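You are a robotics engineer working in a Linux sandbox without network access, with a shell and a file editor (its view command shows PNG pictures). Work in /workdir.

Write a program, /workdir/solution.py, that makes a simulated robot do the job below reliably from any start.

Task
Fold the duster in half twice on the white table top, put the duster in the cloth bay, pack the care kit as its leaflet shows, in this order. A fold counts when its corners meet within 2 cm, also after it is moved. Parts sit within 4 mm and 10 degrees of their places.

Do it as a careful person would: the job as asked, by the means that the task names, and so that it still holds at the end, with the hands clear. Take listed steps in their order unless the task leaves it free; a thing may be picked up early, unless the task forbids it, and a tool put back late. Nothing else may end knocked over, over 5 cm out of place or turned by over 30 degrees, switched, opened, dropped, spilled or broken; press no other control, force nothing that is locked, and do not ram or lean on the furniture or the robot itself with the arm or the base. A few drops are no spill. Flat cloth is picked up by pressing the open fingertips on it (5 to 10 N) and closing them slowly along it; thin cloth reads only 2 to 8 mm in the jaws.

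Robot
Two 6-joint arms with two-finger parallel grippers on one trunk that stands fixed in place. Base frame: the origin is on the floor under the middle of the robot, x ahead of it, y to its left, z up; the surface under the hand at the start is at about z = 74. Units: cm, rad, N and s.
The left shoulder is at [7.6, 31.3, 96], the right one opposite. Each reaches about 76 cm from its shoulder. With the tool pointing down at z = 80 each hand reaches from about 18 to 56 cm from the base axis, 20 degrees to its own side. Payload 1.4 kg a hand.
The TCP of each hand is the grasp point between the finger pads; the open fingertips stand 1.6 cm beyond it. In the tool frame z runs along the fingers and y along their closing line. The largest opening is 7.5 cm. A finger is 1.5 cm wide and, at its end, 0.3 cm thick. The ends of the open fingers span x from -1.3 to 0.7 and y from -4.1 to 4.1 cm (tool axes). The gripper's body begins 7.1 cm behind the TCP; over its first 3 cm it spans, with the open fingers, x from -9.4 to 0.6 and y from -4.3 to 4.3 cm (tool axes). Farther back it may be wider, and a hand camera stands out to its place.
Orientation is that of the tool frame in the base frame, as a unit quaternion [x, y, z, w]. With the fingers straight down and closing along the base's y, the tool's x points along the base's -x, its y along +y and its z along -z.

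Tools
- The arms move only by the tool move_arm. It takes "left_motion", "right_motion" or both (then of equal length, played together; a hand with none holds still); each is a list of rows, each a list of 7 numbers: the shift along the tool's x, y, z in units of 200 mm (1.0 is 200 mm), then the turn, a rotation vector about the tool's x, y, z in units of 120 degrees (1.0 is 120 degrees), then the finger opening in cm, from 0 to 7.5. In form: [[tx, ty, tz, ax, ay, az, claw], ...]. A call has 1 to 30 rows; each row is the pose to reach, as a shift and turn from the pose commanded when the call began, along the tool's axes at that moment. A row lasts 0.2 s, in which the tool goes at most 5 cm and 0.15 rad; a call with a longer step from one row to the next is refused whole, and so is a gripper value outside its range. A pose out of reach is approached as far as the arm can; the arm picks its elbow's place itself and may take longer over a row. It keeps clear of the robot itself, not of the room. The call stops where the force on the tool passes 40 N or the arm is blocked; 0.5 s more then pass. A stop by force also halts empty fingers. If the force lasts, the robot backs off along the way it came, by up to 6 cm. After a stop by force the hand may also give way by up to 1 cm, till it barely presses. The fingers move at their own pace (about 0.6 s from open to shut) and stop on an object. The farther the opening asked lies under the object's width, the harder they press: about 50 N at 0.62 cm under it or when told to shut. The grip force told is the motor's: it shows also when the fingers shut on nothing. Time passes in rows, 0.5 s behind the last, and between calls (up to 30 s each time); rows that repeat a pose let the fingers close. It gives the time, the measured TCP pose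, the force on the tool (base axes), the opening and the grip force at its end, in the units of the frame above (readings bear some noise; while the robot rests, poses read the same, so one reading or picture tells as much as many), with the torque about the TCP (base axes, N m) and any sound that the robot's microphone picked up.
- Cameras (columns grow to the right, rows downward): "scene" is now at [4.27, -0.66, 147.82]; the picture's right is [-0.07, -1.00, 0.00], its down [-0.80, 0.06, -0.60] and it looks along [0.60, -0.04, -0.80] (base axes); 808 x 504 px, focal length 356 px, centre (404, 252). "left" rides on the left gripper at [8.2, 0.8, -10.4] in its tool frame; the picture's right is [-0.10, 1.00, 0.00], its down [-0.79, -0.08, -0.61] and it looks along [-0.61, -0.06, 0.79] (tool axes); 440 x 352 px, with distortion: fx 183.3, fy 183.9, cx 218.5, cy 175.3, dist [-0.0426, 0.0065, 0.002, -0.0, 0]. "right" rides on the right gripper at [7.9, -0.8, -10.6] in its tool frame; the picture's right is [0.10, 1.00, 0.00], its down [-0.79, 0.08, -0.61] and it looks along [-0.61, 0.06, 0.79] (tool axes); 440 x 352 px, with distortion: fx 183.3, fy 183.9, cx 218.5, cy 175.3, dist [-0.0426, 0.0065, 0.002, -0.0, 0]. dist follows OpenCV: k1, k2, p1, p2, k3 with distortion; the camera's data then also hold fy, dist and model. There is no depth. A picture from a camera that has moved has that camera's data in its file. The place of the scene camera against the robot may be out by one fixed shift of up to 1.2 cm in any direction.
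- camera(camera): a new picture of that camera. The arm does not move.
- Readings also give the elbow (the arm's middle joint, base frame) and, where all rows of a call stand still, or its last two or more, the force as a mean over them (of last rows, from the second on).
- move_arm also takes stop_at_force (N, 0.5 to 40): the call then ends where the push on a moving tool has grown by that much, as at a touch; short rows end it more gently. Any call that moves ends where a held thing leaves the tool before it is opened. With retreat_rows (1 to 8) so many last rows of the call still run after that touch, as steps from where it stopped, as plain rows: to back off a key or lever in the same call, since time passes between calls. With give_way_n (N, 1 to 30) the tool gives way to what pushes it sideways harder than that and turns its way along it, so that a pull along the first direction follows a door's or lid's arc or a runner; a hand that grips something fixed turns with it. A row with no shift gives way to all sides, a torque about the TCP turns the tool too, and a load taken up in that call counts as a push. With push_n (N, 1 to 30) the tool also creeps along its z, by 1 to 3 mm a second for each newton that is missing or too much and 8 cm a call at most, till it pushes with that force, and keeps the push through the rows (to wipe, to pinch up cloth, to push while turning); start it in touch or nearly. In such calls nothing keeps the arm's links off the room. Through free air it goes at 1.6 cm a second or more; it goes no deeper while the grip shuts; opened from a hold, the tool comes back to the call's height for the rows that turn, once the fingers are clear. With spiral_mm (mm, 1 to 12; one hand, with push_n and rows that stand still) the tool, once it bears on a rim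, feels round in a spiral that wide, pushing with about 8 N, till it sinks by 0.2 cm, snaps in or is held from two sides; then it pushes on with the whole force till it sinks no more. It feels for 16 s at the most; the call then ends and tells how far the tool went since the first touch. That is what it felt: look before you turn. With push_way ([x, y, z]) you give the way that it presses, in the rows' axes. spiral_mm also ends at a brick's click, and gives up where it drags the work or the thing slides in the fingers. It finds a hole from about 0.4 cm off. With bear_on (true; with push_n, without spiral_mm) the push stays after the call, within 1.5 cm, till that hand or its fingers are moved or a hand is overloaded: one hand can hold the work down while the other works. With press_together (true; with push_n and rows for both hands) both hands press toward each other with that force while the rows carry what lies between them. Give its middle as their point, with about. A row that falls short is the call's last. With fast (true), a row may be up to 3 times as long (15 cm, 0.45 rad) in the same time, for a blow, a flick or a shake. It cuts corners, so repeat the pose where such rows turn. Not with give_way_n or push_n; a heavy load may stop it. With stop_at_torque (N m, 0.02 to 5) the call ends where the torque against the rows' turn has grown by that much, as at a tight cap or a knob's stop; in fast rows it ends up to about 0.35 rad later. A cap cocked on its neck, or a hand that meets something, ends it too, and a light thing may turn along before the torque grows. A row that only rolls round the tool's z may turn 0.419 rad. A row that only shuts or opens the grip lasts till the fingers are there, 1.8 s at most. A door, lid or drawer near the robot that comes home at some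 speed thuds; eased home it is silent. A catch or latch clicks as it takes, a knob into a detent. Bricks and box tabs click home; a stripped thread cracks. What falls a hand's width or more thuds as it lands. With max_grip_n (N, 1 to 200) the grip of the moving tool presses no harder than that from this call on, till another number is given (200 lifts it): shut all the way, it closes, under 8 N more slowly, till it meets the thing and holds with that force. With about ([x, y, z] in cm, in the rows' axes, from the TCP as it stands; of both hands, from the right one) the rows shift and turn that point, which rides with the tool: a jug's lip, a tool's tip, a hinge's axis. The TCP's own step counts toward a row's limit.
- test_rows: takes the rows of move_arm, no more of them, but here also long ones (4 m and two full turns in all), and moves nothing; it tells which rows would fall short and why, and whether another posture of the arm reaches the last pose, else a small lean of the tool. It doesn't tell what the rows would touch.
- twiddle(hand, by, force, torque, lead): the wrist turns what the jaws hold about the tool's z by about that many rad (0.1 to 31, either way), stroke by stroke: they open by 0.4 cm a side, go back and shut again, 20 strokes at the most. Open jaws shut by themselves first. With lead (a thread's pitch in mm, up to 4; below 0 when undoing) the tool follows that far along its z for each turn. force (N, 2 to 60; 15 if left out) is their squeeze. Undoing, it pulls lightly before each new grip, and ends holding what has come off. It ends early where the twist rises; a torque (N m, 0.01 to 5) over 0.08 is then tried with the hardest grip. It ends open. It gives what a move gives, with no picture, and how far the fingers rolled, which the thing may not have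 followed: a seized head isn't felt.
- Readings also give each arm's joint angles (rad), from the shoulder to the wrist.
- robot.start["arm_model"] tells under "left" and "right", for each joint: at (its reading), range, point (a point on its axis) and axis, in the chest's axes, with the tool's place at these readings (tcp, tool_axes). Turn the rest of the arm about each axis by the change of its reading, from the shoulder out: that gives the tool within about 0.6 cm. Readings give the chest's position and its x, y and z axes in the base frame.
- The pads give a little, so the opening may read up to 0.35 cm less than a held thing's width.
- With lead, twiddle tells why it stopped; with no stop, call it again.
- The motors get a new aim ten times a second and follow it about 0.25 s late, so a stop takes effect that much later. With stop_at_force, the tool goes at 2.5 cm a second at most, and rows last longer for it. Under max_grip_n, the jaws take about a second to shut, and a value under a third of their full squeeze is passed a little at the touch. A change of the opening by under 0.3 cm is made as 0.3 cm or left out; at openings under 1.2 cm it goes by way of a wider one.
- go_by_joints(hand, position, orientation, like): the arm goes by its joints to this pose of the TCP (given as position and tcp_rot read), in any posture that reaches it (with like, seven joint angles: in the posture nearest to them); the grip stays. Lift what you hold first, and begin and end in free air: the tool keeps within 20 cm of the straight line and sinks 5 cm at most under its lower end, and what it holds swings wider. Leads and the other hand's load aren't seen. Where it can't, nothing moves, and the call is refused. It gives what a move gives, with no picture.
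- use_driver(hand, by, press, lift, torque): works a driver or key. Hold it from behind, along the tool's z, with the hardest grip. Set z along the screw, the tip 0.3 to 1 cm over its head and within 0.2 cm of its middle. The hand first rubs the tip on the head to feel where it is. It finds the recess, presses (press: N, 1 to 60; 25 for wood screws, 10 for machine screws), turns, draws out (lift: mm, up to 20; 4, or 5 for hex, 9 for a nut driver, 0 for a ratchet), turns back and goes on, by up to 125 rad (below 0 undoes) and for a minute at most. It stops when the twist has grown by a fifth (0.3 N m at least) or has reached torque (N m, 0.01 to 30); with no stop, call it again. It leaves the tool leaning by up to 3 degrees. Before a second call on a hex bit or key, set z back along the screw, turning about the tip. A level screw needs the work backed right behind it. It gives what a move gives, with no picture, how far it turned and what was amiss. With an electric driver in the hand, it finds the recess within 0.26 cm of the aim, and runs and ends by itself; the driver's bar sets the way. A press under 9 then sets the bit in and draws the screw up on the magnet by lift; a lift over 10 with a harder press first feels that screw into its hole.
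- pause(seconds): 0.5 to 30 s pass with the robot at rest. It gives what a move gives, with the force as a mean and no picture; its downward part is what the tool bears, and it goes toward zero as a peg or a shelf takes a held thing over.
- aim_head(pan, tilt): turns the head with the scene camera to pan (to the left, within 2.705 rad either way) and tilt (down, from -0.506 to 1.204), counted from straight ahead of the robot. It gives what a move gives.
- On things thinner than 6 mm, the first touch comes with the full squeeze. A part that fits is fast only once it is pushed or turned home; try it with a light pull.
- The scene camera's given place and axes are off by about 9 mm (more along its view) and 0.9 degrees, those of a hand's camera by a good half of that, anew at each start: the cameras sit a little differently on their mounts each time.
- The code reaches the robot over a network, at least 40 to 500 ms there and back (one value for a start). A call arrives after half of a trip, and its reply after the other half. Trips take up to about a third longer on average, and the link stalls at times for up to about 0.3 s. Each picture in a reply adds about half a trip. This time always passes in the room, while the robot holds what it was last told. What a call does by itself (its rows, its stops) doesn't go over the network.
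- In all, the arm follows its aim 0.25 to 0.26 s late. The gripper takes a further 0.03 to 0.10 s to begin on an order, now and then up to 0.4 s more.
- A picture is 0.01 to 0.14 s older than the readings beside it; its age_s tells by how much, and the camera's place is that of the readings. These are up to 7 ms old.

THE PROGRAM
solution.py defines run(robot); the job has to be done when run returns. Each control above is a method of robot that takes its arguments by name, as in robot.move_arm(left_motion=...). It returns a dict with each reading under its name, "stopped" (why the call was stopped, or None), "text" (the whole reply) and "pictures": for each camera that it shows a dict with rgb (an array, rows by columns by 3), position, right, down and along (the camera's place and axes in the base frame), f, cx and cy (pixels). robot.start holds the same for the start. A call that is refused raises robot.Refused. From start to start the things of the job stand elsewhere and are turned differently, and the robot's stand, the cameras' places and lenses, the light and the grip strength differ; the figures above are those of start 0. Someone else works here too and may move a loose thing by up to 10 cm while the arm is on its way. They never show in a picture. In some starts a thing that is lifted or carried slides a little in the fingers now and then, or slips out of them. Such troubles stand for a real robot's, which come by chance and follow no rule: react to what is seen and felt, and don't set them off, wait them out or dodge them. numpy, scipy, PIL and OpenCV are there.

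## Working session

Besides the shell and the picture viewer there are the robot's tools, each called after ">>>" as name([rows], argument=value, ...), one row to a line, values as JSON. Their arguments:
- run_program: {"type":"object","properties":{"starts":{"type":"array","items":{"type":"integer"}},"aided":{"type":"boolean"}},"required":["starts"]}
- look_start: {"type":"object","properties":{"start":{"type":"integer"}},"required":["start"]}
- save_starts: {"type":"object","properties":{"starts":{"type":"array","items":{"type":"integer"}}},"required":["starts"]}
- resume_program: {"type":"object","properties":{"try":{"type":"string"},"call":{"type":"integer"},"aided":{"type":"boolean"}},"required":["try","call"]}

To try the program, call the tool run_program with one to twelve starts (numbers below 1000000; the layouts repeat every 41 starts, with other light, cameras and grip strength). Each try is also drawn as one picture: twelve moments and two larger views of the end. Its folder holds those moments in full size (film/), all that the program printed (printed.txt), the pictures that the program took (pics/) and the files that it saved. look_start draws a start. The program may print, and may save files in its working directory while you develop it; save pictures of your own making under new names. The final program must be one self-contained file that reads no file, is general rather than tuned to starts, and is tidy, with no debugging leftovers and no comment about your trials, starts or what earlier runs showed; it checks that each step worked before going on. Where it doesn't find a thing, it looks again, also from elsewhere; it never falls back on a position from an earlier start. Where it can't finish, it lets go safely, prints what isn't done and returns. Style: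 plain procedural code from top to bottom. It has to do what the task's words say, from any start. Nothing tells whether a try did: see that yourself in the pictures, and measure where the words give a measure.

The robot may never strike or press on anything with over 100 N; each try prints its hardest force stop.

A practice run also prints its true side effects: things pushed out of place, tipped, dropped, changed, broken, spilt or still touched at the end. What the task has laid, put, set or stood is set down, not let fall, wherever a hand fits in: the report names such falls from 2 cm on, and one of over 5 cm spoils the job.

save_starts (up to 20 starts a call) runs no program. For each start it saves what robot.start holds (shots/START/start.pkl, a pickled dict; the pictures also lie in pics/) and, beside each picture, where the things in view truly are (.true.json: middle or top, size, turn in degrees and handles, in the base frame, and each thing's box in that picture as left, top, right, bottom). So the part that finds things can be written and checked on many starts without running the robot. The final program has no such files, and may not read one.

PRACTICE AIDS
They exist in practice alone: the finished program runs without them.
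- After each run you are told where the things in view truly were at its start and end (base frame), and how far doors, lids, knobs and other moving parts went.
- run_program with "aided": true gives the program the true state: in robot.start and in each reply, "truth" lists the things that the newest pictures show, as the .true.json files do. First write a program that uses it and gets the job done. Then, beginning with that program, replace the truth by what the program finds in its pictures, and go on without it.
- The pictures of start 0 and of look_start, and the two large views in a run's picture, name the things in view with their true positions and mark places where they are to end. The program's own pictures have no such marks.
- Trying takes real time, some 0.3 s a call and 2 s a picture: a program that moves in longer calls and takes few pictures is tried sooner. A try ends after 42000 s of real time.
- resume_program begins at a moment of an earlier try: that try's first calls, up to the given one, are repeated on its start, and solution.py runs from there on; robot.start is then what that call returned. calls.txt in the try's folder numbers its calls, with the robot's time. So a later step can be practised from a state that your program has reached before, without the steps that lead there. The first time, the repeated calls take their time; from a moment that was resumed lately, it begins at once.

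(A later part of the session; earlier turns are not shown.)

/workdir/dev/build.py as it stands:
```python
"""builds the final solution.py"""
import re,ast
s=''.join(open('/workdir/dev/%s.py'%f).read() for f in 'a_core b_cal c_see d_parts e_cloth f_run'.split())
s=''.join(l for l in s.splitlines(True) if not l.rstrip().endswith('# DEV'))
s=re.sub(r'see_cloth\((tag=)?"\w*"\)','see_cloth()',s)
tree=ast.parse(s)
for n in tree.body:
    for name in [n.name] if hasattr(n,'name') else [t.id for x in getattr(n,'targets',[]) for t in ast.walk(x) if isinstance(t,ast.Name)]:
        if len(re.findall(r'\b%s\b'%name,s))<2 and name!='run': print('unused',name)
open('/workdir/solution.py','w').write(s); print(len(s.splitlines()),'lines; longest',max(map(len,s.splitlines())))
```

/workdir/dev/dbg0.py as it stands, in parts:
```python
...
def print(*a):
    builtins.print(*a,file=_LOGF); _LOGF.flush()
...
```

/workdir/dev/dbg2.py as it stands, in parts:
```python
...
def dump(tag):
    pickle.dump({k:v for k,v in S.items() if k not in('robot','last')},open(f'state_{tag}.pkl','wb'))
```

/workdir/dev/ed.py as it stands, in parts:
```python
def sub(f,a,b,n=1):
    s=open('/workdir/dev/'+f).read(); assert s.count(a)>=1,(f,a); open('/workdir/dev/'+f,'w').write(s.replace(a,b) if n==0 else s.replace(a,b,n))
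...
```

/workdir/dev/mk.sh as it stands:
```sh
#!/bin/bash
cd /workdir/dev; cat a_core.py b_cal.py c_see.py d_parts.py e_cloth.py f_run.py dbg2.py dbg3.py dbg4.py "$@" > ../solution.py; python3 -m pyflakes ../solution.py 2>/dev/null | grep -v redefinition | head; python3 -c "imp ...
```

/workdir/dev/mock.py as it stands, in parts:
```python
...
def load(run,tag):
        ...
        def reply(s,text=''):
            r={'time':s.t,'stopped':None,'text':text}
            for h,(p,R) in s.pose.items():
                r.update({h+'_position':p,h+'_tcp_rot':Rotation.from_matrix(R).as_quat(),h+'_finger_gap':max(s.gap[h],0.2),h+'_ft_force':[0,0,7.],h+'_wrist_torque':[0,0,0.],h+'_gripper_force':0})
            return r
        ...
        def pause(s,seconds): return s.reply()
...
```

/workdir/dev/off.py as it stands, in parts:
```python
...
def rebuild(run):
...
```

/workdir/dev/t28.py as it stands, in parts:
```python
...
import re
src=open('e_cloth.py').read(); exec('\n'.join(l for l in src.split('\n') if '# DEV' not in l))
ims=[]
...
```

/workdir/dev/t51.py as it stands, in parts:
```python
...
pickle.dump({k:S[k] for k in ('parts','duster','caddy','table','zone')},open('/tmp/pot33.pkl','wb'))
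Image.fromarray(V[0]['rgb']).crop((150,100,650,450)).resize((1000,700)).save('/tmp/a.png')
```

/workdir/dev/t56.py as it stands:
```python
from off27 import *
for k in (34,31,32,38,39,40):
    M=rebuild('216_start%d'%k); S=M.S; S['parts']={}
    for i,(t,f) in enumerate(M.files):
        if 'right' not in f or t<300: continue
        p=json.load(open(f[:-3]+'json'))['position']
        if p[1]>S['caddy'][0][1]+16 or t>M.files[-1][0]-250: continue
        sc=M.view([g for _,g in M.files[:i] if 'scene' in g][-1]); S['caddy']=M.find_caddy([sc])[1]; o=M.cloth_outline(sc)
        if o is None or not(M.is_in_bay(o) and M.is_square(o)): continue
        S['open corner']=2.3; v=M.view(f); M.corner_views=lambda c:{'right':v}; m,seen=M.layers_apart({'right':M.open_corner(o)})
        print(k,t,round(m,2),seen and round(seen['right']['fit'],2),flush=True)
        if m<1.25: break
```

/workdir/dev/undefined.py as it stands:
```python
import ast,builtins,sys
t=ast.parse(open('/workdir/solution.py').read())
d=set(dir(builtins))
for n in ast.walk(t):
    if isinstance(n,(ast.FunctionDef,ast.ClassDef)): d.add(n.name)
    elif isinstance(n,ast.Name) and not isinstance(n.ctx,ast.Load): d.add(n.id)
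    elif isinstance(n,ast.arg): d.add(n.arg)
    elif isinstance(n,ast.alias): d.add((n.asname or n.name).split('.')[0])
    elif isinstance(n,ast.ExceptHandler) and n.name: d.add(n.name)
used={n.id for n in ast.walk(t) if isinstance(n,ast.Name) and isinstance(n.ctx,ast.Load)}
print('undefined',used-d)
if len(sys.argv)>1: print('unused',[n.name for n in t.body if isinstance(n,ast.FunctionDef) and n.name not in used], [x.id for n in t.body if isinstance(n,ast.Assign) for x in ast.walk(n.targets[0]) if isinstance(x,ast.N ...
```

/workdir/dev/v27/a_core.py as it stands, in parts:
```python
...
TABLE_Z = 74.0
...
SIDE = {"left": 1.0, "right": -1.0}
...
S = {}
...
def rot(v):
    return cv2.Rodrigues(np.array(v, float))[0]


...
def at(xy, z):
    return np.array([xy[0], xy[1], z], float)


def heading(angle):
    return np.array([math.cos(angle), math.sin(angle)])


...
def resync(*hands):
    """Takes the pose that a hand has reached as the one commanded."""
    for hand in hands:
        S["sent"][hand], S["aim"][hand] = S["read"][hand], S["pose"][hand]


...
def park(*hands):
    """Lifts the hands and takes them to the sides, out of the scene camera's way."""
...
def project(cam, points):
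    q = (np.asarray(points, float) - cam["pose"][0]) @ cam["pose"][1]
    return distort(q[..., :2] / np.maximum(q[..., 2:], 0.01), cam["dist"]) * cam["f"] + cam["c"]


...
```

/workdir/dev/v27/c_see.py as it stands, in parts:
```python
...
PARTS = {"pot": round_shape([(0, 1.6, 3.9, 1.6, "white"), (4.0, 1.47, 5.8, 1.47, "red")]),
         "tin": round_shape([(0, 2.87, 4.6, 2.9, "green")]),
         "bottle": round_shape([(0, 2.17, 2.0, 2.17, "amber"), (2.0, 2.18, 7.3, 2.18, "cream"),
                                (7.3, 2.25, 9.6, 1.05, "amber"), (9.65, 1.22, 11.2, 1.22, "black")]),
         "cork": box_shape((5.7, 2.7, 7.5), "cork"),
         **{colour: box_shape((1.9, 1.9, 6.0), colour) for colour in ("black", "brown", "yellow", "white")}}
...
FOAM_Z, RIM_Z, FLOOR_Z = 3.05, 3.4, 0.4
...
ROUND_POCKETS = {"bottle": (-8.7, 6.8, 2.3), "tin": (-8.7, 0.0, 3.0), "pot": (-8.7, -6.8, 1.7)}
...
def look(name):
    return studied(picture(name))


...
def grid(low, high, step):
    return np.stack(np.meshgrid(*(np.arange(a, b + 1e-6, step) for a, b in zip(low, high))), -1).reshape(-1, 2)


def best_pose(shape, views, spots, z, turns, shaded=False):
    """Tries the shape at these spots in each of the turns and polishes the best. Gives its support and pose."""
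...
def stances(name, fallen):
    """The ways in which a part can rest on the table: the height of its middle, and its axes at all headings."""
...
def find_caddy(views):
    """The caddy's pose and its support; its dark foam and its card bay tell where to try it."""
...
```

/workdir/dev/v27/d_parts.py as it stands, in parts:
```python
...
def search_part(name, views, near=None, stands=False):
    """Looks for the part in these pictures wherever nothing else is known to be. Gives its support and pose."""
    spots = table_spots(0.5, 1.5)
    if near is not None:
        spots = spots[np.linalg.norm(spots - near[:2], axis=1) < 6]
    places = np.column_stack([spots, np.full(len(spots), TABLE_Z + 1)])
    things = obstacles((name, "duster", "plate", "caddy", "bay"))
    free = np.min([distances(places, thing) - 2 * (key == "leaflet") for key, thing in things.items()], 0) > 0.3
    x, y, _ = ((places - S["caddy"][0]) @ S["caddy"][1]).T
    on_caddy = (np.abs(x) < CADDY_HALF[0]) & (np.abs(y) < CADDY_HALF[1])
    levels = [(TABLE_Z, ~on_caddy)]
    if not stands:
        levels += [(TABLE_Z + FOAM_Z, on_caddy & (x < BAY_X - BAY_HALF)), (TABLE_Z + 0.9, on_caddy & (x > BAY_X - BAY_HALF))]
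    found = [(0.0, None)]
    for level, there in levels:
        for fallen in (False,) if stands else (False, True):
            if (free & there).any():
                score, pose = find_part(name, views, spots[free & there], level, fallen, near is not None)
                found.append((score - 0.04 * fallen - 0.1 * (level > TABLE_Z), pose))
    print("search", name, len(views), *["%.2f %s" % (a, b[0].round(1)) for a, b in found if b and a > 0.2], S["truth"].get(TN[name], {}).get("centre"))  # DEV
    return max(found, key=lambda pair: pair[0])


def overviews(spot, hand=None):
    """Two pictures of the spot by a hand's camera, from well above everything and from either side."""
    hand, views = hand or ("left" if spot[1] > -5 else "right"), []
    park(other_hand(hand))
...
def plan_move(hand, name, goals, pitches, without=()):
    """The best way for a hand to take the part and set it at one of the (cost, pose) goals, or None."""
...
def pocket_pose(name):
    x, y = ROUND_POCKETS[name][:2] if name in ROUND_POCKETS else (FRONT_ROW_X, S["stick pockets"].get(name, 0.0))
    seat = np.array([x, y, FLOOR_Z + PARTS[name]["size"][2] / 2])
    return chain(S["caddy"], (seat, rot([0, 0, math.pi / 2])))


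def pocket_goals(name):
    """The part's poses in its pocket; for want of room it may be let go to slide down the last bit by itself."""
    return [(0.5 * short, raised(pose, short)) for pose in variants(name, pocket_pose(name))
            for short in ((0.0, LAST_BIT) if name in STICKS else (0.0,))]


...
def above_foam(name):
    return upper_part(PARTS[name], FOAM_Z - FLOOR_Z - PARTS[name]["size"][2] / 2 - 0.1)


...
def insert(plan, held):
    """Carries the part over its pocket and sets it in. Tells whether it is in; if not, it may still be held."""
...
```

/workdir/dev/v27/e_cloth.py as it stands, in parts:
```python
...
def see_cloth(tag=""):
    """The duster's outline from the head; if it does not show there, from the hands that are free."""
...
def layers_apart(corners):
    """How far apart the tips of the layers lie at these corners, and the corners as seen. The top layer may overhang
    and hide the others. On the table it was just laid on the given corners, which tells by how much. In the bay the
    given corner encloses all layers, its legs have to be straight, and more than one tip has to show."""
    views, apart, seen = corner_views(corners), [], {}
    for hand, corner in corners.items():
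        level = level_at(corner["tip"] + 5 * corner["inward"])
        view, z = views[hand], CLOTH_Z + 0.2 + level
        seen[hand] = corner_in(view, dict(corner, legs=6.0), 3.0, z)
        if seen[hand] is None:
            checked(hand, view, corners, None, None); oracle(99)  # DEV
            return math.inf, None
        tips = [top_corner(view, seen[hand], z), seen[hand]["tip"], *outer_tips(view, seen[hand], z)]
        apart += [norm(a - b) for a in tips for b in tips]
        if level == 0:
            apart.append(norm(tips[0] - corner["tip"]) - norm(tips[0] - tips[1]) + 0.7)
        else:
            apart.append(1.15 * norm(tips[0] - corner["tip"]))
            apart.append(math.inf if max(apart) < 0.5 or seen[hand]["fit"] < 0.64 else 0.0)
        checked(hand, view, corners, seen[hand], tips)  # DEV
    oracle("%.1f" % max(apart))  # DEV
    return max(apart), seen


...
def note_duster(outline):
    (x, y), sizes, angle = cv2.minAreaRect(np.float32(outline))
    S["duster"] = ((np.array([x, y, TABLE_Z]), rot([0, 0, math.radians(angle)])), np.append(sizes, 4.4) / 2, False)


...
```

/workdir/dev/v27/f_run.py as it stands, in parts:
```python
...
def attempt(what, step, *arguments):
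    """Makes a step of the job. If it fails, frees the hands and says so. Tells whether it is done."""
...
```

>>> run_program(starts=[33,34,301,302,303])

```text
start 33: the program crashed; ended at 1406 s after 895 calls; force stops 0; side effects: none; picture: runs/219_start33/film.png
truly, at the start (base frame, cm): duster middle [49.5, -2.9, 76.1], its own corners [[45.4, -6.5, 74.1], [54.5, -12.1, 74.1], [46.2, -6.8, 79.1], [45.4, 9.4, 74.1]], 23% lying open; cloth bay top [49.5, -34.5, 74.4], turned -90.0 degrees; worktop oil bottle middle [65.6, 36.8, 79.6], turned -176.0 degrees; green beeswax tin middle [67.4, 20.6, 76.3], turned 28.0 degrees; touch up pot middle [48.0, 18.9, 76.9], turned 88.0 degrees; cork block middle [28.0, 10.9, 77.7], turned 130.0 degrees; brown filler stick middle [36.4, 40.5, 77.0], turned 120.0 degrees; white filler stick middle [37.0, 31.5, 77.0], turned -39.0 degrees; black filler stick middle [38.4, 20.1, 77.0], turned -179.0 degrees; yellow filler stick middle [54.2, 8.6, 77.0], turned -174.0 degrees; care kit caddy middle [43.1, -34.5, 75.7], turned -90.0 degrees
truly, at the end (base frame, cm): duster middle [49.8, -35.0, 74.7], its own corners [[42.1, -29.4, 74.5], [42.5, -29.1, 74.5], [41.8, -28.9, 74.5], [42.0, -29.3, 74.7]], 25% lying open; white table top top [56.0, -2.0, 74.0], turned -90.0 degrees; worktop oil bottle middle [34.5, -27.7, 80.0], turned 30.0 degrees; cork block middle [28.2, -34.5, 78.1], turned 89.0 degrees; white filler stick middle [29.3, -7.7, 77.0], turned -149.0 degrees; black filler stick middle [28.2, -43.6, 77.4], turned 90.0 degrees; yellow filler stick middle [28.3, -29.0, 77.4], turned 180.0 degrees; care kit caddy middle [43.1, -34.5, 75.7], turned -90.0 degrees; folded shorts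 middle [41.0, 78.8, 76.4], turned -89.0 degrees; folded shorts middle [40.4, 78.0, 74.8], turned -91.0 degrees
The part 'pot' has slipped.
Traceback (most recent call last):
  File "solution.py", line 2794, in run
    _run(robot)
    ~~~~^^^^^^^
  File "solution.py", line 2770, in run
    attempt(f"packing the part '{name}'", pack, name)
    ~~~~~~~^^^^^^^^^^^^^^^^^^^^^^^^^^^^^^^^^^^^^^^^^^
  File "solution.py", line 2754, in attempt
    step(*arguments)
    ~~~~^^^^^^^^^^^^
  File "solution.py", line 1545, in pack
    held = take(plan)
  File "solution.py", line 1150, in take
    if not go_over(hand, raised(tool_on(pose, grasp), above)):
           ~~~~~~~^^^^^^^^^^^^^^^^^^^^^^^^^^^^^^^^^^^^^^^^^^^
  File "solution.py", line 1121, in go_over
    return travel({hand: way_over(hand, goal, load)})
  File "solution.py", line 273, in travel
    return play(frames_along(ways, step), **options)
  File "solution.py", line 216, in play
    reply = note(S["robot"].move_arm(**motions, **options))
  File "solution.py", line 2789, in note
    raise RuntimeError("check cut off on purpose")
RuntimeError: check cut off on purpose

start 34: the program crashed; ended at 1186 s after 1036 calls; force stops 0; side effects: none; picture: runs/219_start34/film.png
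truly, at the start (base frame, cm): duster middle [36.7, -13.0, 76.2], its own corners [[31.7, -13.6, 74.4], [37.9, -22.4, 74.1], [30.7, -16.7, 76.6], [34.2, -0.5, 74.1]], 22% lying open; white table top top [51.0, -17.0, 74.0], turned -90.0 degrees; cloth bay top [44.5, -49.5, 74.4], turned -90.0 degrees; worktop oil bottle middle [23.3, 24.3, 79.6], turned -121.0 degrees; green beeswax tin middle [52.8, 7.8, 76.3], turned 70.0 degrees; touch up pot middle [22.2, -8.0, 76.9], turned 77.0 degrees; cork block middle [23.8, 15.4, 77.7], turned 67.0 degrees; brown filler stick middle [37.1, 7.1, 77.0], turned -122.0 degrees; white filler stick middle [32.5, 27.5, 77.0], turned 1.0 degrees; black filler stick middle [48.7, 24.9, 77.0], turned 6.0 degrees; yellow filler stick middle [45.8, 10.7, 77.0], turned -157.0 degrees; care kit caddy middle [38.1, -49.5, 75.7], turned -90.0 degrees; folded shorts middle [36.0, 63.8, 76.4], turned -89.0 degrees; folded shorts middle [35.4, 62.9, 74.8], turned -91.0 degrees; care kit leaflet middle [72.8, -37.7, 87.3], turned -88.0 degrees
truly, at the end (base frame, cm): duster middle [36.1, 0.0, 74.3], its own corners [[43.4, -14.9, 74.1], [42.4, -14.6, 74.1], [41.4, 14.9, 74.1], [43.2, 13.9, 75.1]], 51% lying open; white table top top [51.0, -17.0, 74.0], turned -90.0 degrees; cloth bay top [44.5, -49.5, 74.4], turned -90.0 degrees; worktop oil bottle middle [29.4, -42.7, 80.0], turned 103.0 degrees; green beeswax tin middle [29.4, -49.5, 76.7], turned -27.0 degrees; touch up pot middle [29.5, -56.3, 77.3], turned -73.0 degrees; cork block middle [23.2, -49.6, 78.1], turned -90.0 degrees; brown filler stick middle [23.3, -54.9, 77.4], turned 0.0 degrees; white filler stick middle [23.2, -40.4, 77.4], turned 0.0 degrees; black filler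 stick middle [23.2, -58.6, 77.4], turned 180.0 degrees; yellow filler stick middle [23.3, -44.0, 77.4], turned 90.0 degrees; care kit caddy middle [38.1, -49.5, 75.7], turned -90.0 degrees; folded shorts middle [36.0, 63.8, 76.4], turned -89.0 degrees; folded shorts middle [35.4, 62.9, 74.8], turned -91.0 degrees
Not done: folding the duster and putting it in the cloth bay (cut off on purpose for this check).
In place: pot, tin, bottle, cork, black, brown, yellow, white
1186.2 ['by_point', 'by_ends', 'by_point', 'by_corner', 'by_edge', 'by_edge']
Traceback (most recent call last):
  File "solution.py", line 2796, in run
    raise RuntimeError("shortened check, not the finished program")
RuntimeError: shortened check, not the finished program

start 301: the program crashed; ended at 1400 s after 925 calls; force stops 0; side effects: none; picture: runs/219_start301/film.png
truly, at the start (base frame, cm): duster middle [35.6, 2.2, 76.0], its own corners [[30.9, 1.5, 74.1], [37.1, -7.0, 74.1], [29.6, -0.6, 76.0], [33.2, 14.6, 74.1]], 22% lying open; white table top top [51.0, -2.0, 74.0], turned -90.0 degrees; cloth bay top [44.5, -34.5, 74.4], turned -90.0 degrees; worktop oil bottle middle [31.4, 37.7, 79.6], turned 133.0 degrees; green beeswax tin middle [48.7, 27.4, 76.3], turned -168.0 degrees; touch up pot middle [45.0, 39.6, 76.9], turned 2.0 degrees; cork block middle [34.3, 27.7, 77.7], turned 118.0 degrees; brown filler stick middle [22.6, 14.2, 77.0], turned 57.0 degrees; white filler stick middle [23.5, 41.7, 77.0], turned 75.0 degrees; black filler stick middle [34.0, 18.7, 77.0], turned 141.0 degrees; yellow filler stick middle [56.1, 31.6, 77.0], turned -2.0 degrees; care kit caddy middle [38.1, -34.5, 75.7], turned -90.0 degrees; folded shorts middle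 [36.0, 78.8, 76.4], turned -89.0 degrees; folded shorts middle [35.4, 77.9, 74.8], turned -91.0 degrees
truly, at the end (base frame, cm): duster middle [45.5, 1.8, 74.6], its own corners [[29.6, -9.5, 74.3], [40.4, 15.1, 74.1], [56.6, 14.0, 77.7], [52.9, -10.5, 75.7]], 67% lying open; white table top top [51.0, -2.0, 74.0], turned -90.0 degrees; cloth bay top [44.5, -34.7, 74.4], turned -90.0 degrees; worktop oil bottle middle [29.6, -27.9, 80.0], turned -19.0 degrees; green beeswax tin middle [29.5, -34.8, 76.7], turned 92.0 degrees; touch up pot middle [26.4, 5.5, 75.6], turned 89.0 degrees; cork block middle [23.3, -34.8, 78.1], turned -90.0 degrees; brown filler stick middle [23.2, -40.2, 77.4], turned -90.0 degrees; white filler stick middle [23.5, 41.7, 77.0], turned 75.0 degrees; black filler stick middle [23.3, -43.9, 77.4], turned 0.0 degrees; yellow filler stick middle [28.3, -15.9, 77.0], turned -64.0 degrees; care kit caddy middle [38.1, -34.7, 75.7], turned -90.0 degrees; folded shorts middle [36.0, 78.8, 76.4], turned -89.0 degrees; folded shorts middle [35.4, 77.9, 74.8], turned -91.0 degrees
Not done: folding the duster and putting it in the cloth bay (cut off on purpose for this check).
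The part 'pot' has slipped.
Not done: packing the part 'pot' (the part 'pot' is not to be found).
Traceback (most recent call last):
  File "solution.py", line 2794, in run
    _run(robot)
    ~~~~^^^^^^^
  File "solution.py", line 2770, in run
    attempt(f"packing the part '{name}'", pack, name)
    ~~~~~~~^^^^^^^^^^^^^^^^^^^^^^^^^^^^^^^^^^^^^^^^^^
  File "solution.py", line 2754, in attempt
    step(*arguments)
    ~~~~^^^^^^^^^^^^
  File "solution.py", line 1545, in pack
    held = take(plan)
  File "solution.py", line 1150, in take
    if not go_over(hand, raised(tool_on(pose, grasp), above)):
           ~~~~~~~^^^^^^^^^^^^^^^^^^^^^^^^^^^^^^^^^^^^^^^^^^^
  File "solution.py", line 1121, in go_over
    return travel({hand: way_over(hand, goal, load)})
  File "solution.py", line 273, in travel
    return play(frames_along(ways, step), **options)
  File "solution.py", line 216, in play
    reply = note(S["robot"].move_arm(**motions, **options))
  File "solution.py", line 2789, in note
    raise RuntimeError("check cut off on purpose")
RuntimeError: check cut off on purpose

start 302: the program crashed; ended at 1400 s after 1031 calls; force stops 0; side effects: none; picture: runs/219_start302/film.png
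truly, at the start (base frame, cm): duster middle [47.3, -9.1, 75.8], its own corners [[42.2, -9.1, 74.1], [44.8, -19.0, 74.1], [42.1, -11.7, 78.5], [49.1, 3.6, 74.1]], 21% lying open; white table top top [56.0, -7.0, 74.0], turned -90.0 degrees; cloth bay top [49.5, -39.5, 74.4], turned -90.0 degrees; worktop oil bottle middle [67.1, 21.2, 79.6], turned -138.0 degrees; green beeswax tin middle [48.8, 21.9, 76.3], turned -124.0 degrees; touch up pot middle [45.2, 47.0, 76.9], turned 136.0 degrees; cork block middle [39.2, 6.2, 77.7], turned -95.0 degrees; brown filler stick middle [39.3, 14.7, 77.0], turned 131.0 degrees; white filler stick middle [31.4, 37.5, 77.0], turned 21.0 degrees; black filler stick middle [26.8, 33.3, 77.0], turned -44.0 degrees; yellow filler stick middle [24.6, 20.0, 77.0], turned 170.0 degrees; care kit caddy middle [43.1, -39.5, 75.7], turned -90.0 degrees
truly, at the end (base frame, cm): duster middle [53.6, 5.5, 75.1], its own corners [[52.9, -4.6, 74.1], [42.6, 14.4, 74.1], [51.2, -5.9, 74.1], [55.5, -3.7, 74.1]], 29% lying open; white table top top [56.0, -7.0, 74.0], turned -90.0 degrees; cloth bay top [49.5, -39.5, 74.4], turned -90.0 degrees; worktop oil bottle middle [34.6, -32.7, 80.0], turned 81.0 degrees; green beeswax tin middle [34.6, -39.5, 76.7], turned 57.0 degrees; touch up pot middle [34.6, -46.3, 77.3], turned -8.0 degrees; cork block middle [28.2, -39.4, 78.1], turned 90.0 degrees; brown filler stick middle [28.2, -44.9, 77.4], turned 91.0 degrees; white filler stick middle [32.1, -19.0, 74.9], turned 105.0 degrees; black filler stick middle [28.2, -48.7, 77.4], turned 180.0 degrees; yellow filler stick middle [28.3, -34.1, 77.4], turned -180.0 degrees; care kit caddy middle [43.2, -39.5, 75.7], turned -90.0 degrees;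 folded shorts middle [41.0, 73.8, 76.4], turned -89.0 degrees; folded shorts middle [40.4, 72.9, 74.8], turned -91.0 degrees
Not done: folding the duster and putting it in the cloth bay (cut off on purpose for this check).
The part 'tin' has slipped.
The part 'tin' has slipped.
The part 'white' has slipped.
Traceback (most recent call last):
  File "solution.py", line 2794, in run
    _run(robot)
    ~~~~^^^^^^^
  File "solution.py", line 2770, in run
    attempt(f"packing the part '{name}'", pack, name)
    ~~~~~~~^^^^^^^^^^^^^^^^^^^^^^^^^^^^^^^^^^^^^^^^^^
  File "solution.py", line 2754, in attempt
    step(*arguments)
    ~~~~^^^^^^^^^^^^
  File "solution.py", line 1551, in pack
    put_back(plan, held)
    ~~~~~~~~^^^^^^^^^^^^
  File "solution.py", line 1505, in put_back
    locate(name)
    ~~~~~~^^^^^^
  File "solution.py", line 983, in locate
    close = overviews(pose[0])
  File "solution.py", line 964, in overviews
    travel({hand: [with_room(hand, raised(here, max(0.0, 93 - here[0][2]))),
    ~~~~~~^^^^^^^^^^^^^^^^^^^^^^^^^^^^^^^^^^^^^^^^^^^^^^^^^^^^^^^^^^^^^^^^^^
  File "solution.py", line 273, in travel
    return play(frames_along(ways, step), **options)
  File "solution.py", line 216, in play
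    reply = note(S["robot"].move_arm(**motions, **options))
  File "solution.py", line 2789, in note
    raise RuntimeError("check cut off on purpose")
RuntimeError: check cut off on purpose

start 303: the program crashed; ended at 1128 s after 1011 calls; force stops 0; side effects: none; picture: runs/219_start303/film.png
truly, at the start (base frame, cm): duster middle [40.4, -4.7, 75.9], its own corners [[35.8, -5.4, 74.1], [42.1, -15.2, 74.1], [35.8, -7.2, 78.9], [39.0, 9.1, 74.1]], 21% lying open; white table top top [51.0, -2.0, 74.0], turned -90.0 degrees; cloth bay top [44.5, -34.5, 74.4], turned -90.0 degrees; worktop oil bottle middle [41.3, 34.2, 79.6], turned -41.0 degrees; green beeswax tin middle [63.5, 15.5, 76.3], turned -156.0 degrees; touch up pot middle [48.6, 20.6, 76.9], turned -43.0 degrees; cork block middle [24.2, 32.4, 77.7], turned -54.0 degrees; brown filler stick middle [23.1, 15.9, 77.0], turned 147.0 degrees; white filler stick middle [30.9, 12.1, 77.0], turned 3.0 degrees; black filler stick middle [40.8, 18.8, 77.0], turned 100.0 degrees; yellow filler stick middle [36.3, 22.9, 77.0], turned 56.0 degrees; care kit caddy middle [38.1, -34.5, 75.7], turned -90.0 degrees
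truly, at the end (base frame, cm): duster middle [46.1, -4.3, 74.8], its own corners [[60.4, 3.5, 74.1], [39.6, 10.8, 74.1], [30.2, -11.5, 74.2], [45.9, -18.7, 74.1]], 68% lying open; white table top top [51.0, -2.0, 74.0], turned -90.0 degrees; cloth bay top [45.4, -34.5, 74.4], turned -90.0 degrees; worktop oil bottle middle [30.5, -27.7, 80.0], turned -92.0 degrees; green beeswax tin middle [30.3, -34.5, 76.7], turned 114.0 degrees; touch up pot middle [30.5, -41.4, 77.3], turned -148.0 degrees; cork block middle [24.2, -34.4, 78.1], turned 90.0 degrees; brown filler stick middle [24.1, -39.9, 77.4], turned 0.0 degrees; white filler stick middle [24.2, -25.4, 77.4], turned -90.0 degrees; black filler stick middle [24.1, -43.7, 77.4], turned 0.0 degrees; yellow filler stick middle [24.2, -29.1, 77.4], turned 90.0 degrees; care kit caddy middle [39.1, -34.5, 75.7], turned -90.0 degrees; folded shorts middle [36.0, 78.8, 76.4], turned -89.0 degrees; folded shorts middle [35.4, 77.9, 74.8], turned -91.0 degrees
Not done: folding the duster and putting it in the cloth bay (cut off on purpose for this check).
In place: pot, tin, bottle, cork, black, brown, yellow, white
1128.0 ['by_point', 'by_corner', 'by_ends', 'by_corner', 'by_corner', 'by_ends', 'by_point', 'by_corner']
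Traceback (most recent call last):
  File "solution.py", line 2796, in run
    raise RuntimeError("shortened check, not the finished program")
RuntimeError: shortened check, not the finished program
```

```bash
cd /workdir/dev; python3 build.py; cmp v27/solution.py ../solution.py; cat /tmp/t56.txt; pkill -f t56.py; python3 - <<'EOF'
import glob,os
run='219_start301'
L=[l.split() for l in open(f'/workdir/runs/{run}/calls.txt')]
fs=sorted((f for f in glob.glob(f'/workdir/runs/{run}/pics/*.png') if not os.path.basename(f).startswith('000')),key=lambda f:int(os.path.basename(f).split('_')[0]))
print(' '.join('%d:%s'%(float(l[1]),os.path.basename(f)[:5]) for l,f in zip([l for l in L if l[3]=='camera'],fs) if 620<float(l[1])<1150))
EOF
```

```text
2773 lines; longest 128
34 4627.1 1.23 0.65
31 1202.4 1.12 0.75
32 1881.7 1.14 0.81
38 5897.2 1.31 0.81
38 5918.2 1.61 0.82
38 5971.2 inf 0.59
38 5971.5 inf 0.62
38 5972.8 inf 0.63
38 5974.0 1.15 0.67
39 1234.6 0.53 0.83
40 898.0 1.78 0.76
40 919.5 2.59 0.75
40 926.4 1.9 0.81
40 5145.2 1.85 0.74
40 5165.1 1.2 0.78
635:412_s 637:414_s 638:415_s 643:420_l 647:424_l 652:428_l 658:431_l 671:437_s 672:438_s 681:449_r 684:452_r 689:456_r 696:462_s 701:464_r 706:469_r 711:473_r 716:477_r 727:481_r 732:487_r 743:495_l 746:497_l 762:500_r 767:505_r 774:512_r 777:514_r 798:516_r 803:521_r 812:528_l 816:532_l 841:537_r 846:542_r 851:548_r 854:550_r 883:554_r 888:559_r 898:566_l 901:568_l 935:572_r 940:577_r 947:583_s 948:584_s 953:589_l 956:592_l 961:596_l 966:599_l 978:605_s 979:606_s 990:620_r 994:624_r 999:628_r 1005:636_r 1006:637_r 1008:639_r 1009:641_r 1011:643_r 1019:647_r 1019:648_r 1021:650_r 1022:652_r 1032:658_r 1036:661_s 1036:662_s 1047:683_l 1050:686_l 1053:688_l 1060:692_l 1073:698_s 1074:699_s 1082:710_r 1087:714_r 1092:718_r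 1099:726_r 1100:727_r 1102:729_r 1111:734_r 1116:738_s 1117:739_s 1123:748_l 1127:752_l 1132:756_l 1138:759_l
```

>>> save_starts(starts=[301])

```text
shots/301: start.pkl, pics/000_scene.true.json, pics/000_right.true.json, pics/000_left.true.json
```

```bash
cd /workdir/dev; cat > t57.py <<'EOF'
from off import *
import cv2
M=rebuild('219_start301'); S=M.S; S['parts'].pop('pot',None); print({k:v[0] for k,v in S['parts'].items()})
F={os.path.basename(f)[:3]:f for t,f in M.files}
P=np.array([26.4,5.5,75.6]); ims=[]; V={}
for k in ('462','464','469','473','477','481','487','495','497','500'):
    v=V[k]=M.view(F[k]); px=M.project(v,P); im=v['rgb'].copy()
    if np.isfinite(px).all() and abs(px).max()<2000: cv2.circle(im,(int(px[0]),int(px[1])),32,(0,0,255),1)
    if k=='462': im=im[152:504,150:590]
    im=np.ascontiguousarray(im); cv2.putText(im,k,(5,20),0,.7,(255,0,0),2); ims.append(cv2.resize(im,(352,282)))
Image.fromarray(np.vstack([np.hstack(ims[:5]),np.hstack(ims[5:])])).save('/tmp/a.png')
for ks,near in ((['462'],None),(['462','464','469'],None),(['462','473','477'],P),(['462','495','497'],P)):
    s,p=M.search_part('pot',[V[k] for k in ks],near); print(ks,round(s,2),p[0],p[1][:,2],flush=True)
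EOF
timeout 120 python3 t57.py
```

```text
{'tin': array([48.73, 27.73, 76.3 ]), 'bottle': array([31.36, 38.17, 79.6 ]), 'cork': array([34.18, 27.92, 77.75]), 'black': array([33.95, 19.05, 77.  ]), 'brown': array([22.49, 14.55, 77.  ]), 'yellow': array([56.11, 31.99, 77.  ]), 'white': array([23.4 , 42.07, 77.  ])}
['462'] 0.51 [ 29.09 -25.75  79.95] [-0.  0.  1.]
['462', '464', '469'] 0.3 [ 29.27 -26.1   79.95] [0. 0. 1.]
['462', '473', '477'] 0.13 [28.14 -0.26 75.6 ] [ 0.98 -0.22 -0.  ]
['462', '495', '497'] 0.1 [29.89  2.88 75.6 ] [-0.09 -1.    0.  ]
```

View /tmp/a.png

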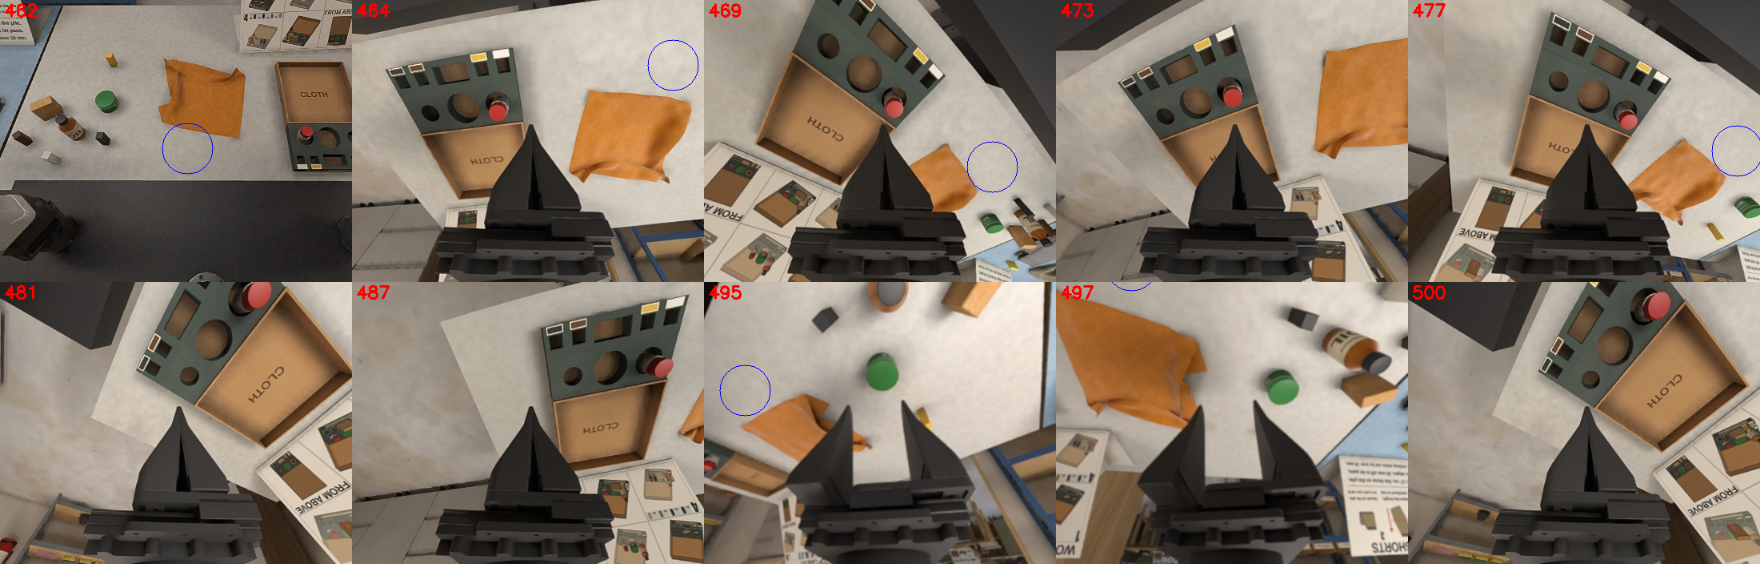

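```bash
cd /workdir/dev; cat > t58.py <<'EOF'
from off import *
import time
M=rebuild('219_start301'); S=M.S; S['parts'].pop('pot',None)
F={os.path.basename(f)[:3]:f for t,f in M.files}
V={k:M.view(F[k],0) for k in ('462','464','469','473','477','437')}
S['caddy']=M.find_caddy([V['462'],V['464'],V['469']])[1]
for ks in (['462'],['462','464','469'],['462','473','477'],['437']):
    vs=[V[k] for k in ks]
    for pocket in ('bottle','tin'):
        c=M.pocket_pose(pocket)[0][:2]; t=time.time()
        out=[]
        for tilt in (0,0.15,0.28,0.4):
            turns=[M.rot(M.at(tilt*M.heading(a),0)) for a in np.arange(12 if tilt else 1)*math.pi/6]
            s,p=M.best_pose(M.above_foam('pot'),vs,M.grid(c-1.5,c+1.5,.5),M.pocket_pose('pot')[0][2]+tilt,turns); out.append('%.2f %s %s'%(s,(p[0][:2]-c).round(1),p[1][:2,2]) if p else '0')
        print(ks,pocket,out,round(time.time()-t,1),flush=True)
EOF
timeout 60 python3 t58.py; grep -n -A4 '^def turned' a_core.py
```

```text
['462'] bottle ['0.73 [0.8 0.2] [-0.  0.]', '0.72 [0.4 0.1] [0.13 0.07]', '0.70 [0.1 0.3] [0.28 0.  ]', '0.69 [ 1.  -0.3] [-0.19  0.34]'] 0.1
['462'] tin ['0.00 [-1.5  1.5] [-0. -0.]', '0.00 [-1.4  1.5] [-0.15 -0.  ]', '0.00 [-1.3  1.4] [-0.24  0.14]', '0.00 [-1.7  0.7] [-0.19  0.34]'] 0.1
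['462', '464', '469'] bottle ['0.77 [0.7 0.3] [-0.  0.]', '0.74 [0.8 0.6] [-0.07 -0.13]', '0.74 [1.3 0.3] [-0.28  0.  ]', '0.72 [1.7 0.1] [-0.39  0.  ]'] 0.2
['462', '464', '469'] tin ['0.00 [-1.5  0.4] [0. 0.]', '0.00 [-1.5  0.8] [ 0.   -0.15]', '0.00 [-1.3  1.4] [-0.24  0.14]', '0.00 [-1.5 -0.5] [-0.    0.39]'] 0.2
['462', '473', '477'] bottle ['0.78 [0.6 0.2] [-0. -0.]', '0.76 [0.9 0. ] [-0.13  0.07]', '0.72 [ 1.2 -0.1] [-0.24  0.14]', '0.72 [1.6 0.3] [-0.39  0.  ]'] 0.2
['462', '473', '477'] tin ['0.00 [-1.6  1.2] [-0.  0.]', '0.00 [-1.4  0.6] [-0.07 -0.13]', '0.00 [-1.   1.6] [-0.28 -0.  ]', '0.00 [-1.6 -0.6] [-0.    0.39]'] 0.2
['437'] bottle ['0.00 [-1.2  1.9] [-0.  0.]', '0.00 [-1.2  1.5] [0.   0.15]', '0.00 [-1.   1.1] [-0.14  0.24]', '0.00 [-0.8  0.9] [-0.19  0.34]'] 0.1
['437'] tin ['0.00 [-1.6  1.4] [0. 0.]', '0.00 [-1.4  1.4] [0.07 0.13]', '0.00 [-1.3  1.4] [-0.24  0.14]', '0.00 [-1.1  1.5] [-0.34  0.19]'] 0.1
87:def turned(pose, angle):
88-    return pose[0], pose[1] @ rot([0, 0, angle])
89-
90-
91-def nudged(pose, change):
```

```bash
cd /workdir/dev; cat > /tmp/e.py <<'EOF'
import sys; sys.path.insert(0,'/workdir/dev')
from ed import *
sub('e_cloth.py','seen[hand]["fit"] < 0.64','seen[hand]["fit"] < 0.62')
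sub('d_parts.py','''                found.append((score - 0.04 * fallen - 0.1 * (level > TABLE_Z), pose))
''','''                found.append((score - 0.04 * fallen - 0.1 * (level > TABLE_Z), pose))
    to_wall = np.max([radius - np.hypot(x - a, y - b) for a, b, radius in ROUND_POCKETS.values()], 0)
    in_pocket = free & (to_wall > PARTS[name]["size"][0] / 2 - 0.3)
    if in_pocket.any() and not stands:
        half, turns = stances(name, False)[0]
        score, pose = best_pose(above_foam(name), views, spots[in_pocket], TABLE_Z + FLOOR_Z + half, turns)
        found.append((score - 0.1, pose))
''')
sub('d_parts.py','''    """Looks for the part in these pictures wherever nothing else is known to be. Gives its support and pose."""''',
'''    """Looks for the part in these pictures wherever nothing else is known to be; unless it is known to stand on the
    table, also on the caddy and in the round pockets. Gives its support and pose."""''')
EOF
python3 /tmp/e.py; python3 build.py; python3 undefined.py 1
cat > t59.py <<'EOF'
from off import *
M=rebuild('219_start301'); S=M.S; first=dict(S['parts'])
F={os.path.basename(f)[:3]:f for t,f in M.files}
V={k:M.view(F[k],0) for k in ('462','464','469','473','477')}
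S['caddy']=M.find_caddy([V['462'],V['464'],V['469']])[1]; S['parts'].pop('pot')
s,p=M.search_part('pot',[V['462']]); print(round(s,2),p[0])
s,p=M.search_part('pot',[V[k] for k in ('462','464','469')],p[0]); print(round(s,2),p[0])
for n in list(M.PARTS)[1:]:
    print(n,[round(M.search_part(n,[V[k] for k in ks],M.pocket_pose('tin')[0]-[0,2,0])[0],2) for ks in (['462'],['462','473','477'])],end='; ',flush=True)
S['parts']['pot']=p; pickle.dump({k:S[k] for k in ('parts','caddy','table','zone','packed')},open('/tmp/pot301.pkl','wb'))
import mock
M=mock.load('213_start86','turned182'); M.S.update(pickle.load(open('/tmp/pot301.pkl','rb')),duster=None)
plan=M.plan_move('right','pot',M.pocket_goals('pot'),M.POCKET_PITCHES); print('\nplan',plan and (plan['pitch'],plan['start'][0],plan['goal'][0]))
EOF
timeout 100 python3 t59.py & timeout 60 python3 t14.py | tail -3; wait; grep -n 'def mark' -A14 dbg*.py | head -30; grep -n 'def run' -A14 dbg*.py l2.py | head -40; sed -n '458,464p' ../runs/219_start301/calls.txt | cut -c1-60
```

```text
2780 lines; longest 128
undefined set()
unused ['run'] []
(0, 29, 14.5) False by_edge 0 52
(1.57, 29.6, 29.6) False brush 0 21
(1.57, 29.6, 29.6) False by_edge 1 82
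0.63 [ 30.07 -26.81  77.3 ]
0.67 [ 29.91 -26.79  77.3 ]
tin [0.0, 0.0]; bottle [0.18, 0.09]; cork [0.07, 0.08]; black [0.01, 0.0]; brown [0.09, 0.05]; yellow [0.0, 0.0]; white [0.06, 0.02]; 
plan (np.float64(0.0), array([ 29.91, -26.79,  77.3 ]), array([ 29.21, -40.65,  77.3 ]))
dbg3.py:33:def mark(tag):
dbg3.py-34-    note(S['robot'].pause(seconds=0.5)); dump(tag); print('MARK',tag)
dbg3.py-35-def watch(hand, tag):
dbg3.py-36-    keep(look(hand), hand + '_' + tag.replace(' ', '')); print(tag, tr(), dists(), gap(hand), 'tip', tip_of(hand))
dbg3.py-37-def pairs(ahead):
dbg3.py-38-    if not tr(): return
dbg3.py-39-    C=np.array(tr()[0]); A=np.array([[*ahead,0],[*left_of(ahead),0],[0,0,1]]); m=C.mean(0); m[2]=74
dbg3.py-40-    return 'in frame', ((C-m)@A.T).round(1).tolist()
dbg3.py-41-def variant():
dbg3.py-42-    import os
dbg3.py-43-    for k in range(1000):
dbg3.py-44-        try: os.mkdir(f'/tmp/variant/{k}'); return k
dbg3.py-45-        except FileExistsError: pass
dbg3.py-46-def set_layers(outline):
dbg3.py-47-    if not tr(): return
458 762.8 s camera
459 763.4 s test_rows
460 763.8 s test_rows
461 764.1 s test_rows
462 767.2 s move_arm
463 767.6 s camera
464 769.1 s test_rows
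```

```bash
cd /workdir/dev; mkdir -p v28; cp a_core.py b_cal.py c_see.py d_parts.py e_cloth.py f_run.py ../solution.py v28/
awk '$2>688 && $2<698' ../runs/219_start301/calls.txt | cut -c1-60; grep -n -A12 '^def begin' v28/solution.py
python3 - <<'EOF'
import base64,zlib,pickle
S=pickle.load(open('/tmp/219_start301.pkl','rb')); print(list(S))
b=base64.b64encode(zlib.compress(pickle.dumps(S))).decode()
open('/workdir/solution.py','w').write(open('v28/solution.py').read()+f'''

def run(robot):
    import base64, zlib, pickle
    global note
    S.update(pickle.loads(zlib.decompress(base64.b64decode("{b}"))), robot=robot)
    began, plain = note(robot.pause(seconds=0.5))["time"], note
    def note(reply):
        if reply["time"] > began + 110:
            raise RuntimeError("check cut off on purpose")
        return plain(reply)
    resync(*SIDE)
    del S["parts"]["pot"]
    note_duster(see_cloth())
    attempt("packing the pot", pack, "pot")
    park(*SIDE)
    look("scene")
    print(S["packed"], S["last"]["time"] - began)
''')
import ast; compile(open('/workdir/solution.py').read(),'s','exec')
EOF
```

```text
414 688.8 s move_arm
415 689.2 s camera
416 689.8 s test_rows
417 690.2 s test_rows
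418 693.2 s move_arm
419 693.6 s test_rows
420 696.5 s move_arm
421 696.8 s camera
552:def begin(robot):
553-    S.clear()
554-    S.update(robot=robot, read={}, pose={}, sent={}, aim={}, grip={hand: OPEN for hand in SIDE},
555-             fix={hand: arm_fix(hand, np.zeros(15), np.zeros(2)) for hand in SIDE})
556-    S.update({"own gripper": {}, "dice": np.random.default_rng(0)})
557-    note(robot.start)
558-    resync("left", "right")
559-
560-
561-# ---------------------------------------------------------------- shapes
562-
563-# Colours against the table's white: log red/green, log green/blue and log brightness, then their tolerances.
564-COLOURS = {"red": (0.95, 0.05, -0.9, 0.25, 0.12, 0.6), "green": (-0.52, 0.45, -0.9, 0.2, 0.18, 0.6),
['read', 'pose', 'sent', 'aim', 'grip', 'fix', 'own gripper', 'dice', 'caddy', 'table', 'parts', 'packed', 'shown', 'duster', 'stick pockets', 'zone', "first fold's end", "strip's place", 'felt table']
```

>>> resume_program(try="219_start301", call=420)

```text
start 301: the program ran to its end; ended at 748 s after 50 calls; force stops 0; side effects: none; picture: runs/221_start301/film.png
truly, at the start (base frame, cm): duster middle [35.6, 2.2, 76.0], its own corners [[30.9, 1.5, 74.1], [37.1, -7.0, 74.1], [29.6, -0.6, 76.0], [33.2, 14.6, 74.1]], 22% lying open; white table top top [51.0, -2.0, 74.0], turned -90.0 degrees; cloth bay top [44.5, -34.5, 74.4], turned -90.0 degrees; worktop oil bottle middle [31.4, 37.7, 79.6], turned 133.0 degrees; green beeswax tin middle [48.7, 27.4, 76.3], turned -168.0 degrees; touch up pot middle [45.0, 39.6, 76.9], turned 2.0 degrees; cork block middle [34.3, 27.7, 77.7], turned 118.0 degrees; brown filler stick middle [22.6, 14.2, 77.0], turned 57.0 degrees; white filler stick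 middle [23.5, 41.7, 77.0], turned 75.0 degrees; black filler stick middle [34.0, 18.7, 77.0], turned 141.0 degrees; yellow filler stick middle [56.1, 31.6, 77.0], turned -2.0 degrees; care kit caddy middle [38.1, -34.5, 75.7], turned -90.0 degrees; folded shorts middle [36.0, 78.8, 76.4], turned -89.0 degrees; folded shorts middle [35.4, 77.9, 74.8], turned -91.0 degrees
truly, at the end (base frame, cm): duster middle [45.5, 1.8, 74.6], its own corners [[29.6, -9.5, 74.3], [40.4, 15.1, 74.1], [56.6, 14.0, 77.7], [52.9, -10.5, 75.7]], 67% lying open; white table top top [51.0, -2.0, 74.0], turned -90.0 degrees; cloth bay top [44.5, -34.5, 74.4], turned -90.0 degrees; worktop oil bottle middle [31.4, 37.7, 79.6], turned 133.0 degrees; green beeswax tin middle [40.8, 30.3, 76.3], turned -163.0 degrees; touch up pot middle [29.6, -41.3, 77.3], turned -136.0 degrees; cork block middle [37.9, 47.1, 77.7], turned 119.0 degrees; brown filler stick middle [29.0, 51.5, 77.0], turned 134.0 degrees; white filler stick middle [23.5, 41.7, 77.0], turned 75.0 degrees; black filler stick middle [28.9, 28.9, 77.0], turned 178.0 degrees; yellow filler stick middle [56.1, 31.6, 77.0], turned -2.0 degrees; care kit caddy middle [38.1, -34.5, 75.7], turned -90.0 degrees; folded shorts middle [36.0, 78.8, 76.4], turned -89.0 degrees; folded shorts middle [35.4, 77.9, 74.8], turned -91.0 degrees
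['pot'] 49.10000000000002
```

```bash
cd /workdir/dev; python3 build.py; cmp v28/solution.py ../solution.py && echo same; python3 undefined.py 1; timeout 40 python3 t14.py | tail -5; cd ..; grep -n -i -E 'DEV|truth|pickle|open\(|on purpose|start [0-9]|base64|runs/' solution.py; grep -n 'CLOTH_TIME =' solution.py; grep -c '^def run' solution.py; sed -n 1,22p solution.py; tail -14 solution.py
```

```text
2780 lines; longest 128
same
undefined set()
unused ['run'] []
(0, 14.6, 14.5) True by_edge 3 25
(1.57, 29, 14.5) False by_edge 0 28
(0, 29, 14.5) False by_edge 0 52
(1.57, 29.6, 29.6) False brush 0 21
(1.57, 29.6, 29.6) False by_edge 1 82
2668:CLOTH_TIME = 17000
1
"""Folds the duster twice, puts it in the cloth bay and packs the care kit."""
import math
import re

import cv2
import numpy as np
from scipy.optimize import linear_sum_assignment
from scipy.spatial import cKDTree
from scipy.spatial.transform import Rotation

# Lengths are in cm and angles in rad. Poses are (position, axes) in the base frame, corrected by the calibration.
TABLE_Z = 74.0
OPEN = 7.5
UP = np.array([0.0, 0.0, 1.0])
SIDE = {"left": 1.0, "right": -1.0}
TIP = np.array([0.0, 0.0, 1.6])
FINGERS_DOWN = np.diag([-1.0, 1.0, -1.0])
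HEAD = np.array([4.0, 0.0, 148.0])

# The arms' build: a yaw joint on a column, three pitch joints, a side joint and a roll joint.
# The columns stand on a plate, given by its front left top corner.
BASE = {"left": np.array([6.0, 30.0, 96.0]), "right": np.array([6.0, -30.0, 96.0])}


def run(robot):
    begin(robot)
    if not attempt("the whole job", get_ready):
        return
    attempt("making room for the duster", clear_zone)
    attempt("folding the duster and putting it in the cloth bay", fold_and_stow)
    for name in 2 * list(PARTS):
        if name not in S["packed"]:
            attempt(f"packing the part '{name}'", pack, name)
    attempt("putting the caddy back", put_caddy_back)
    park(*SIDE)
    print("In place:", ", ".join(["duster"] * (S["duster"] is None) + S["packed"]))
```

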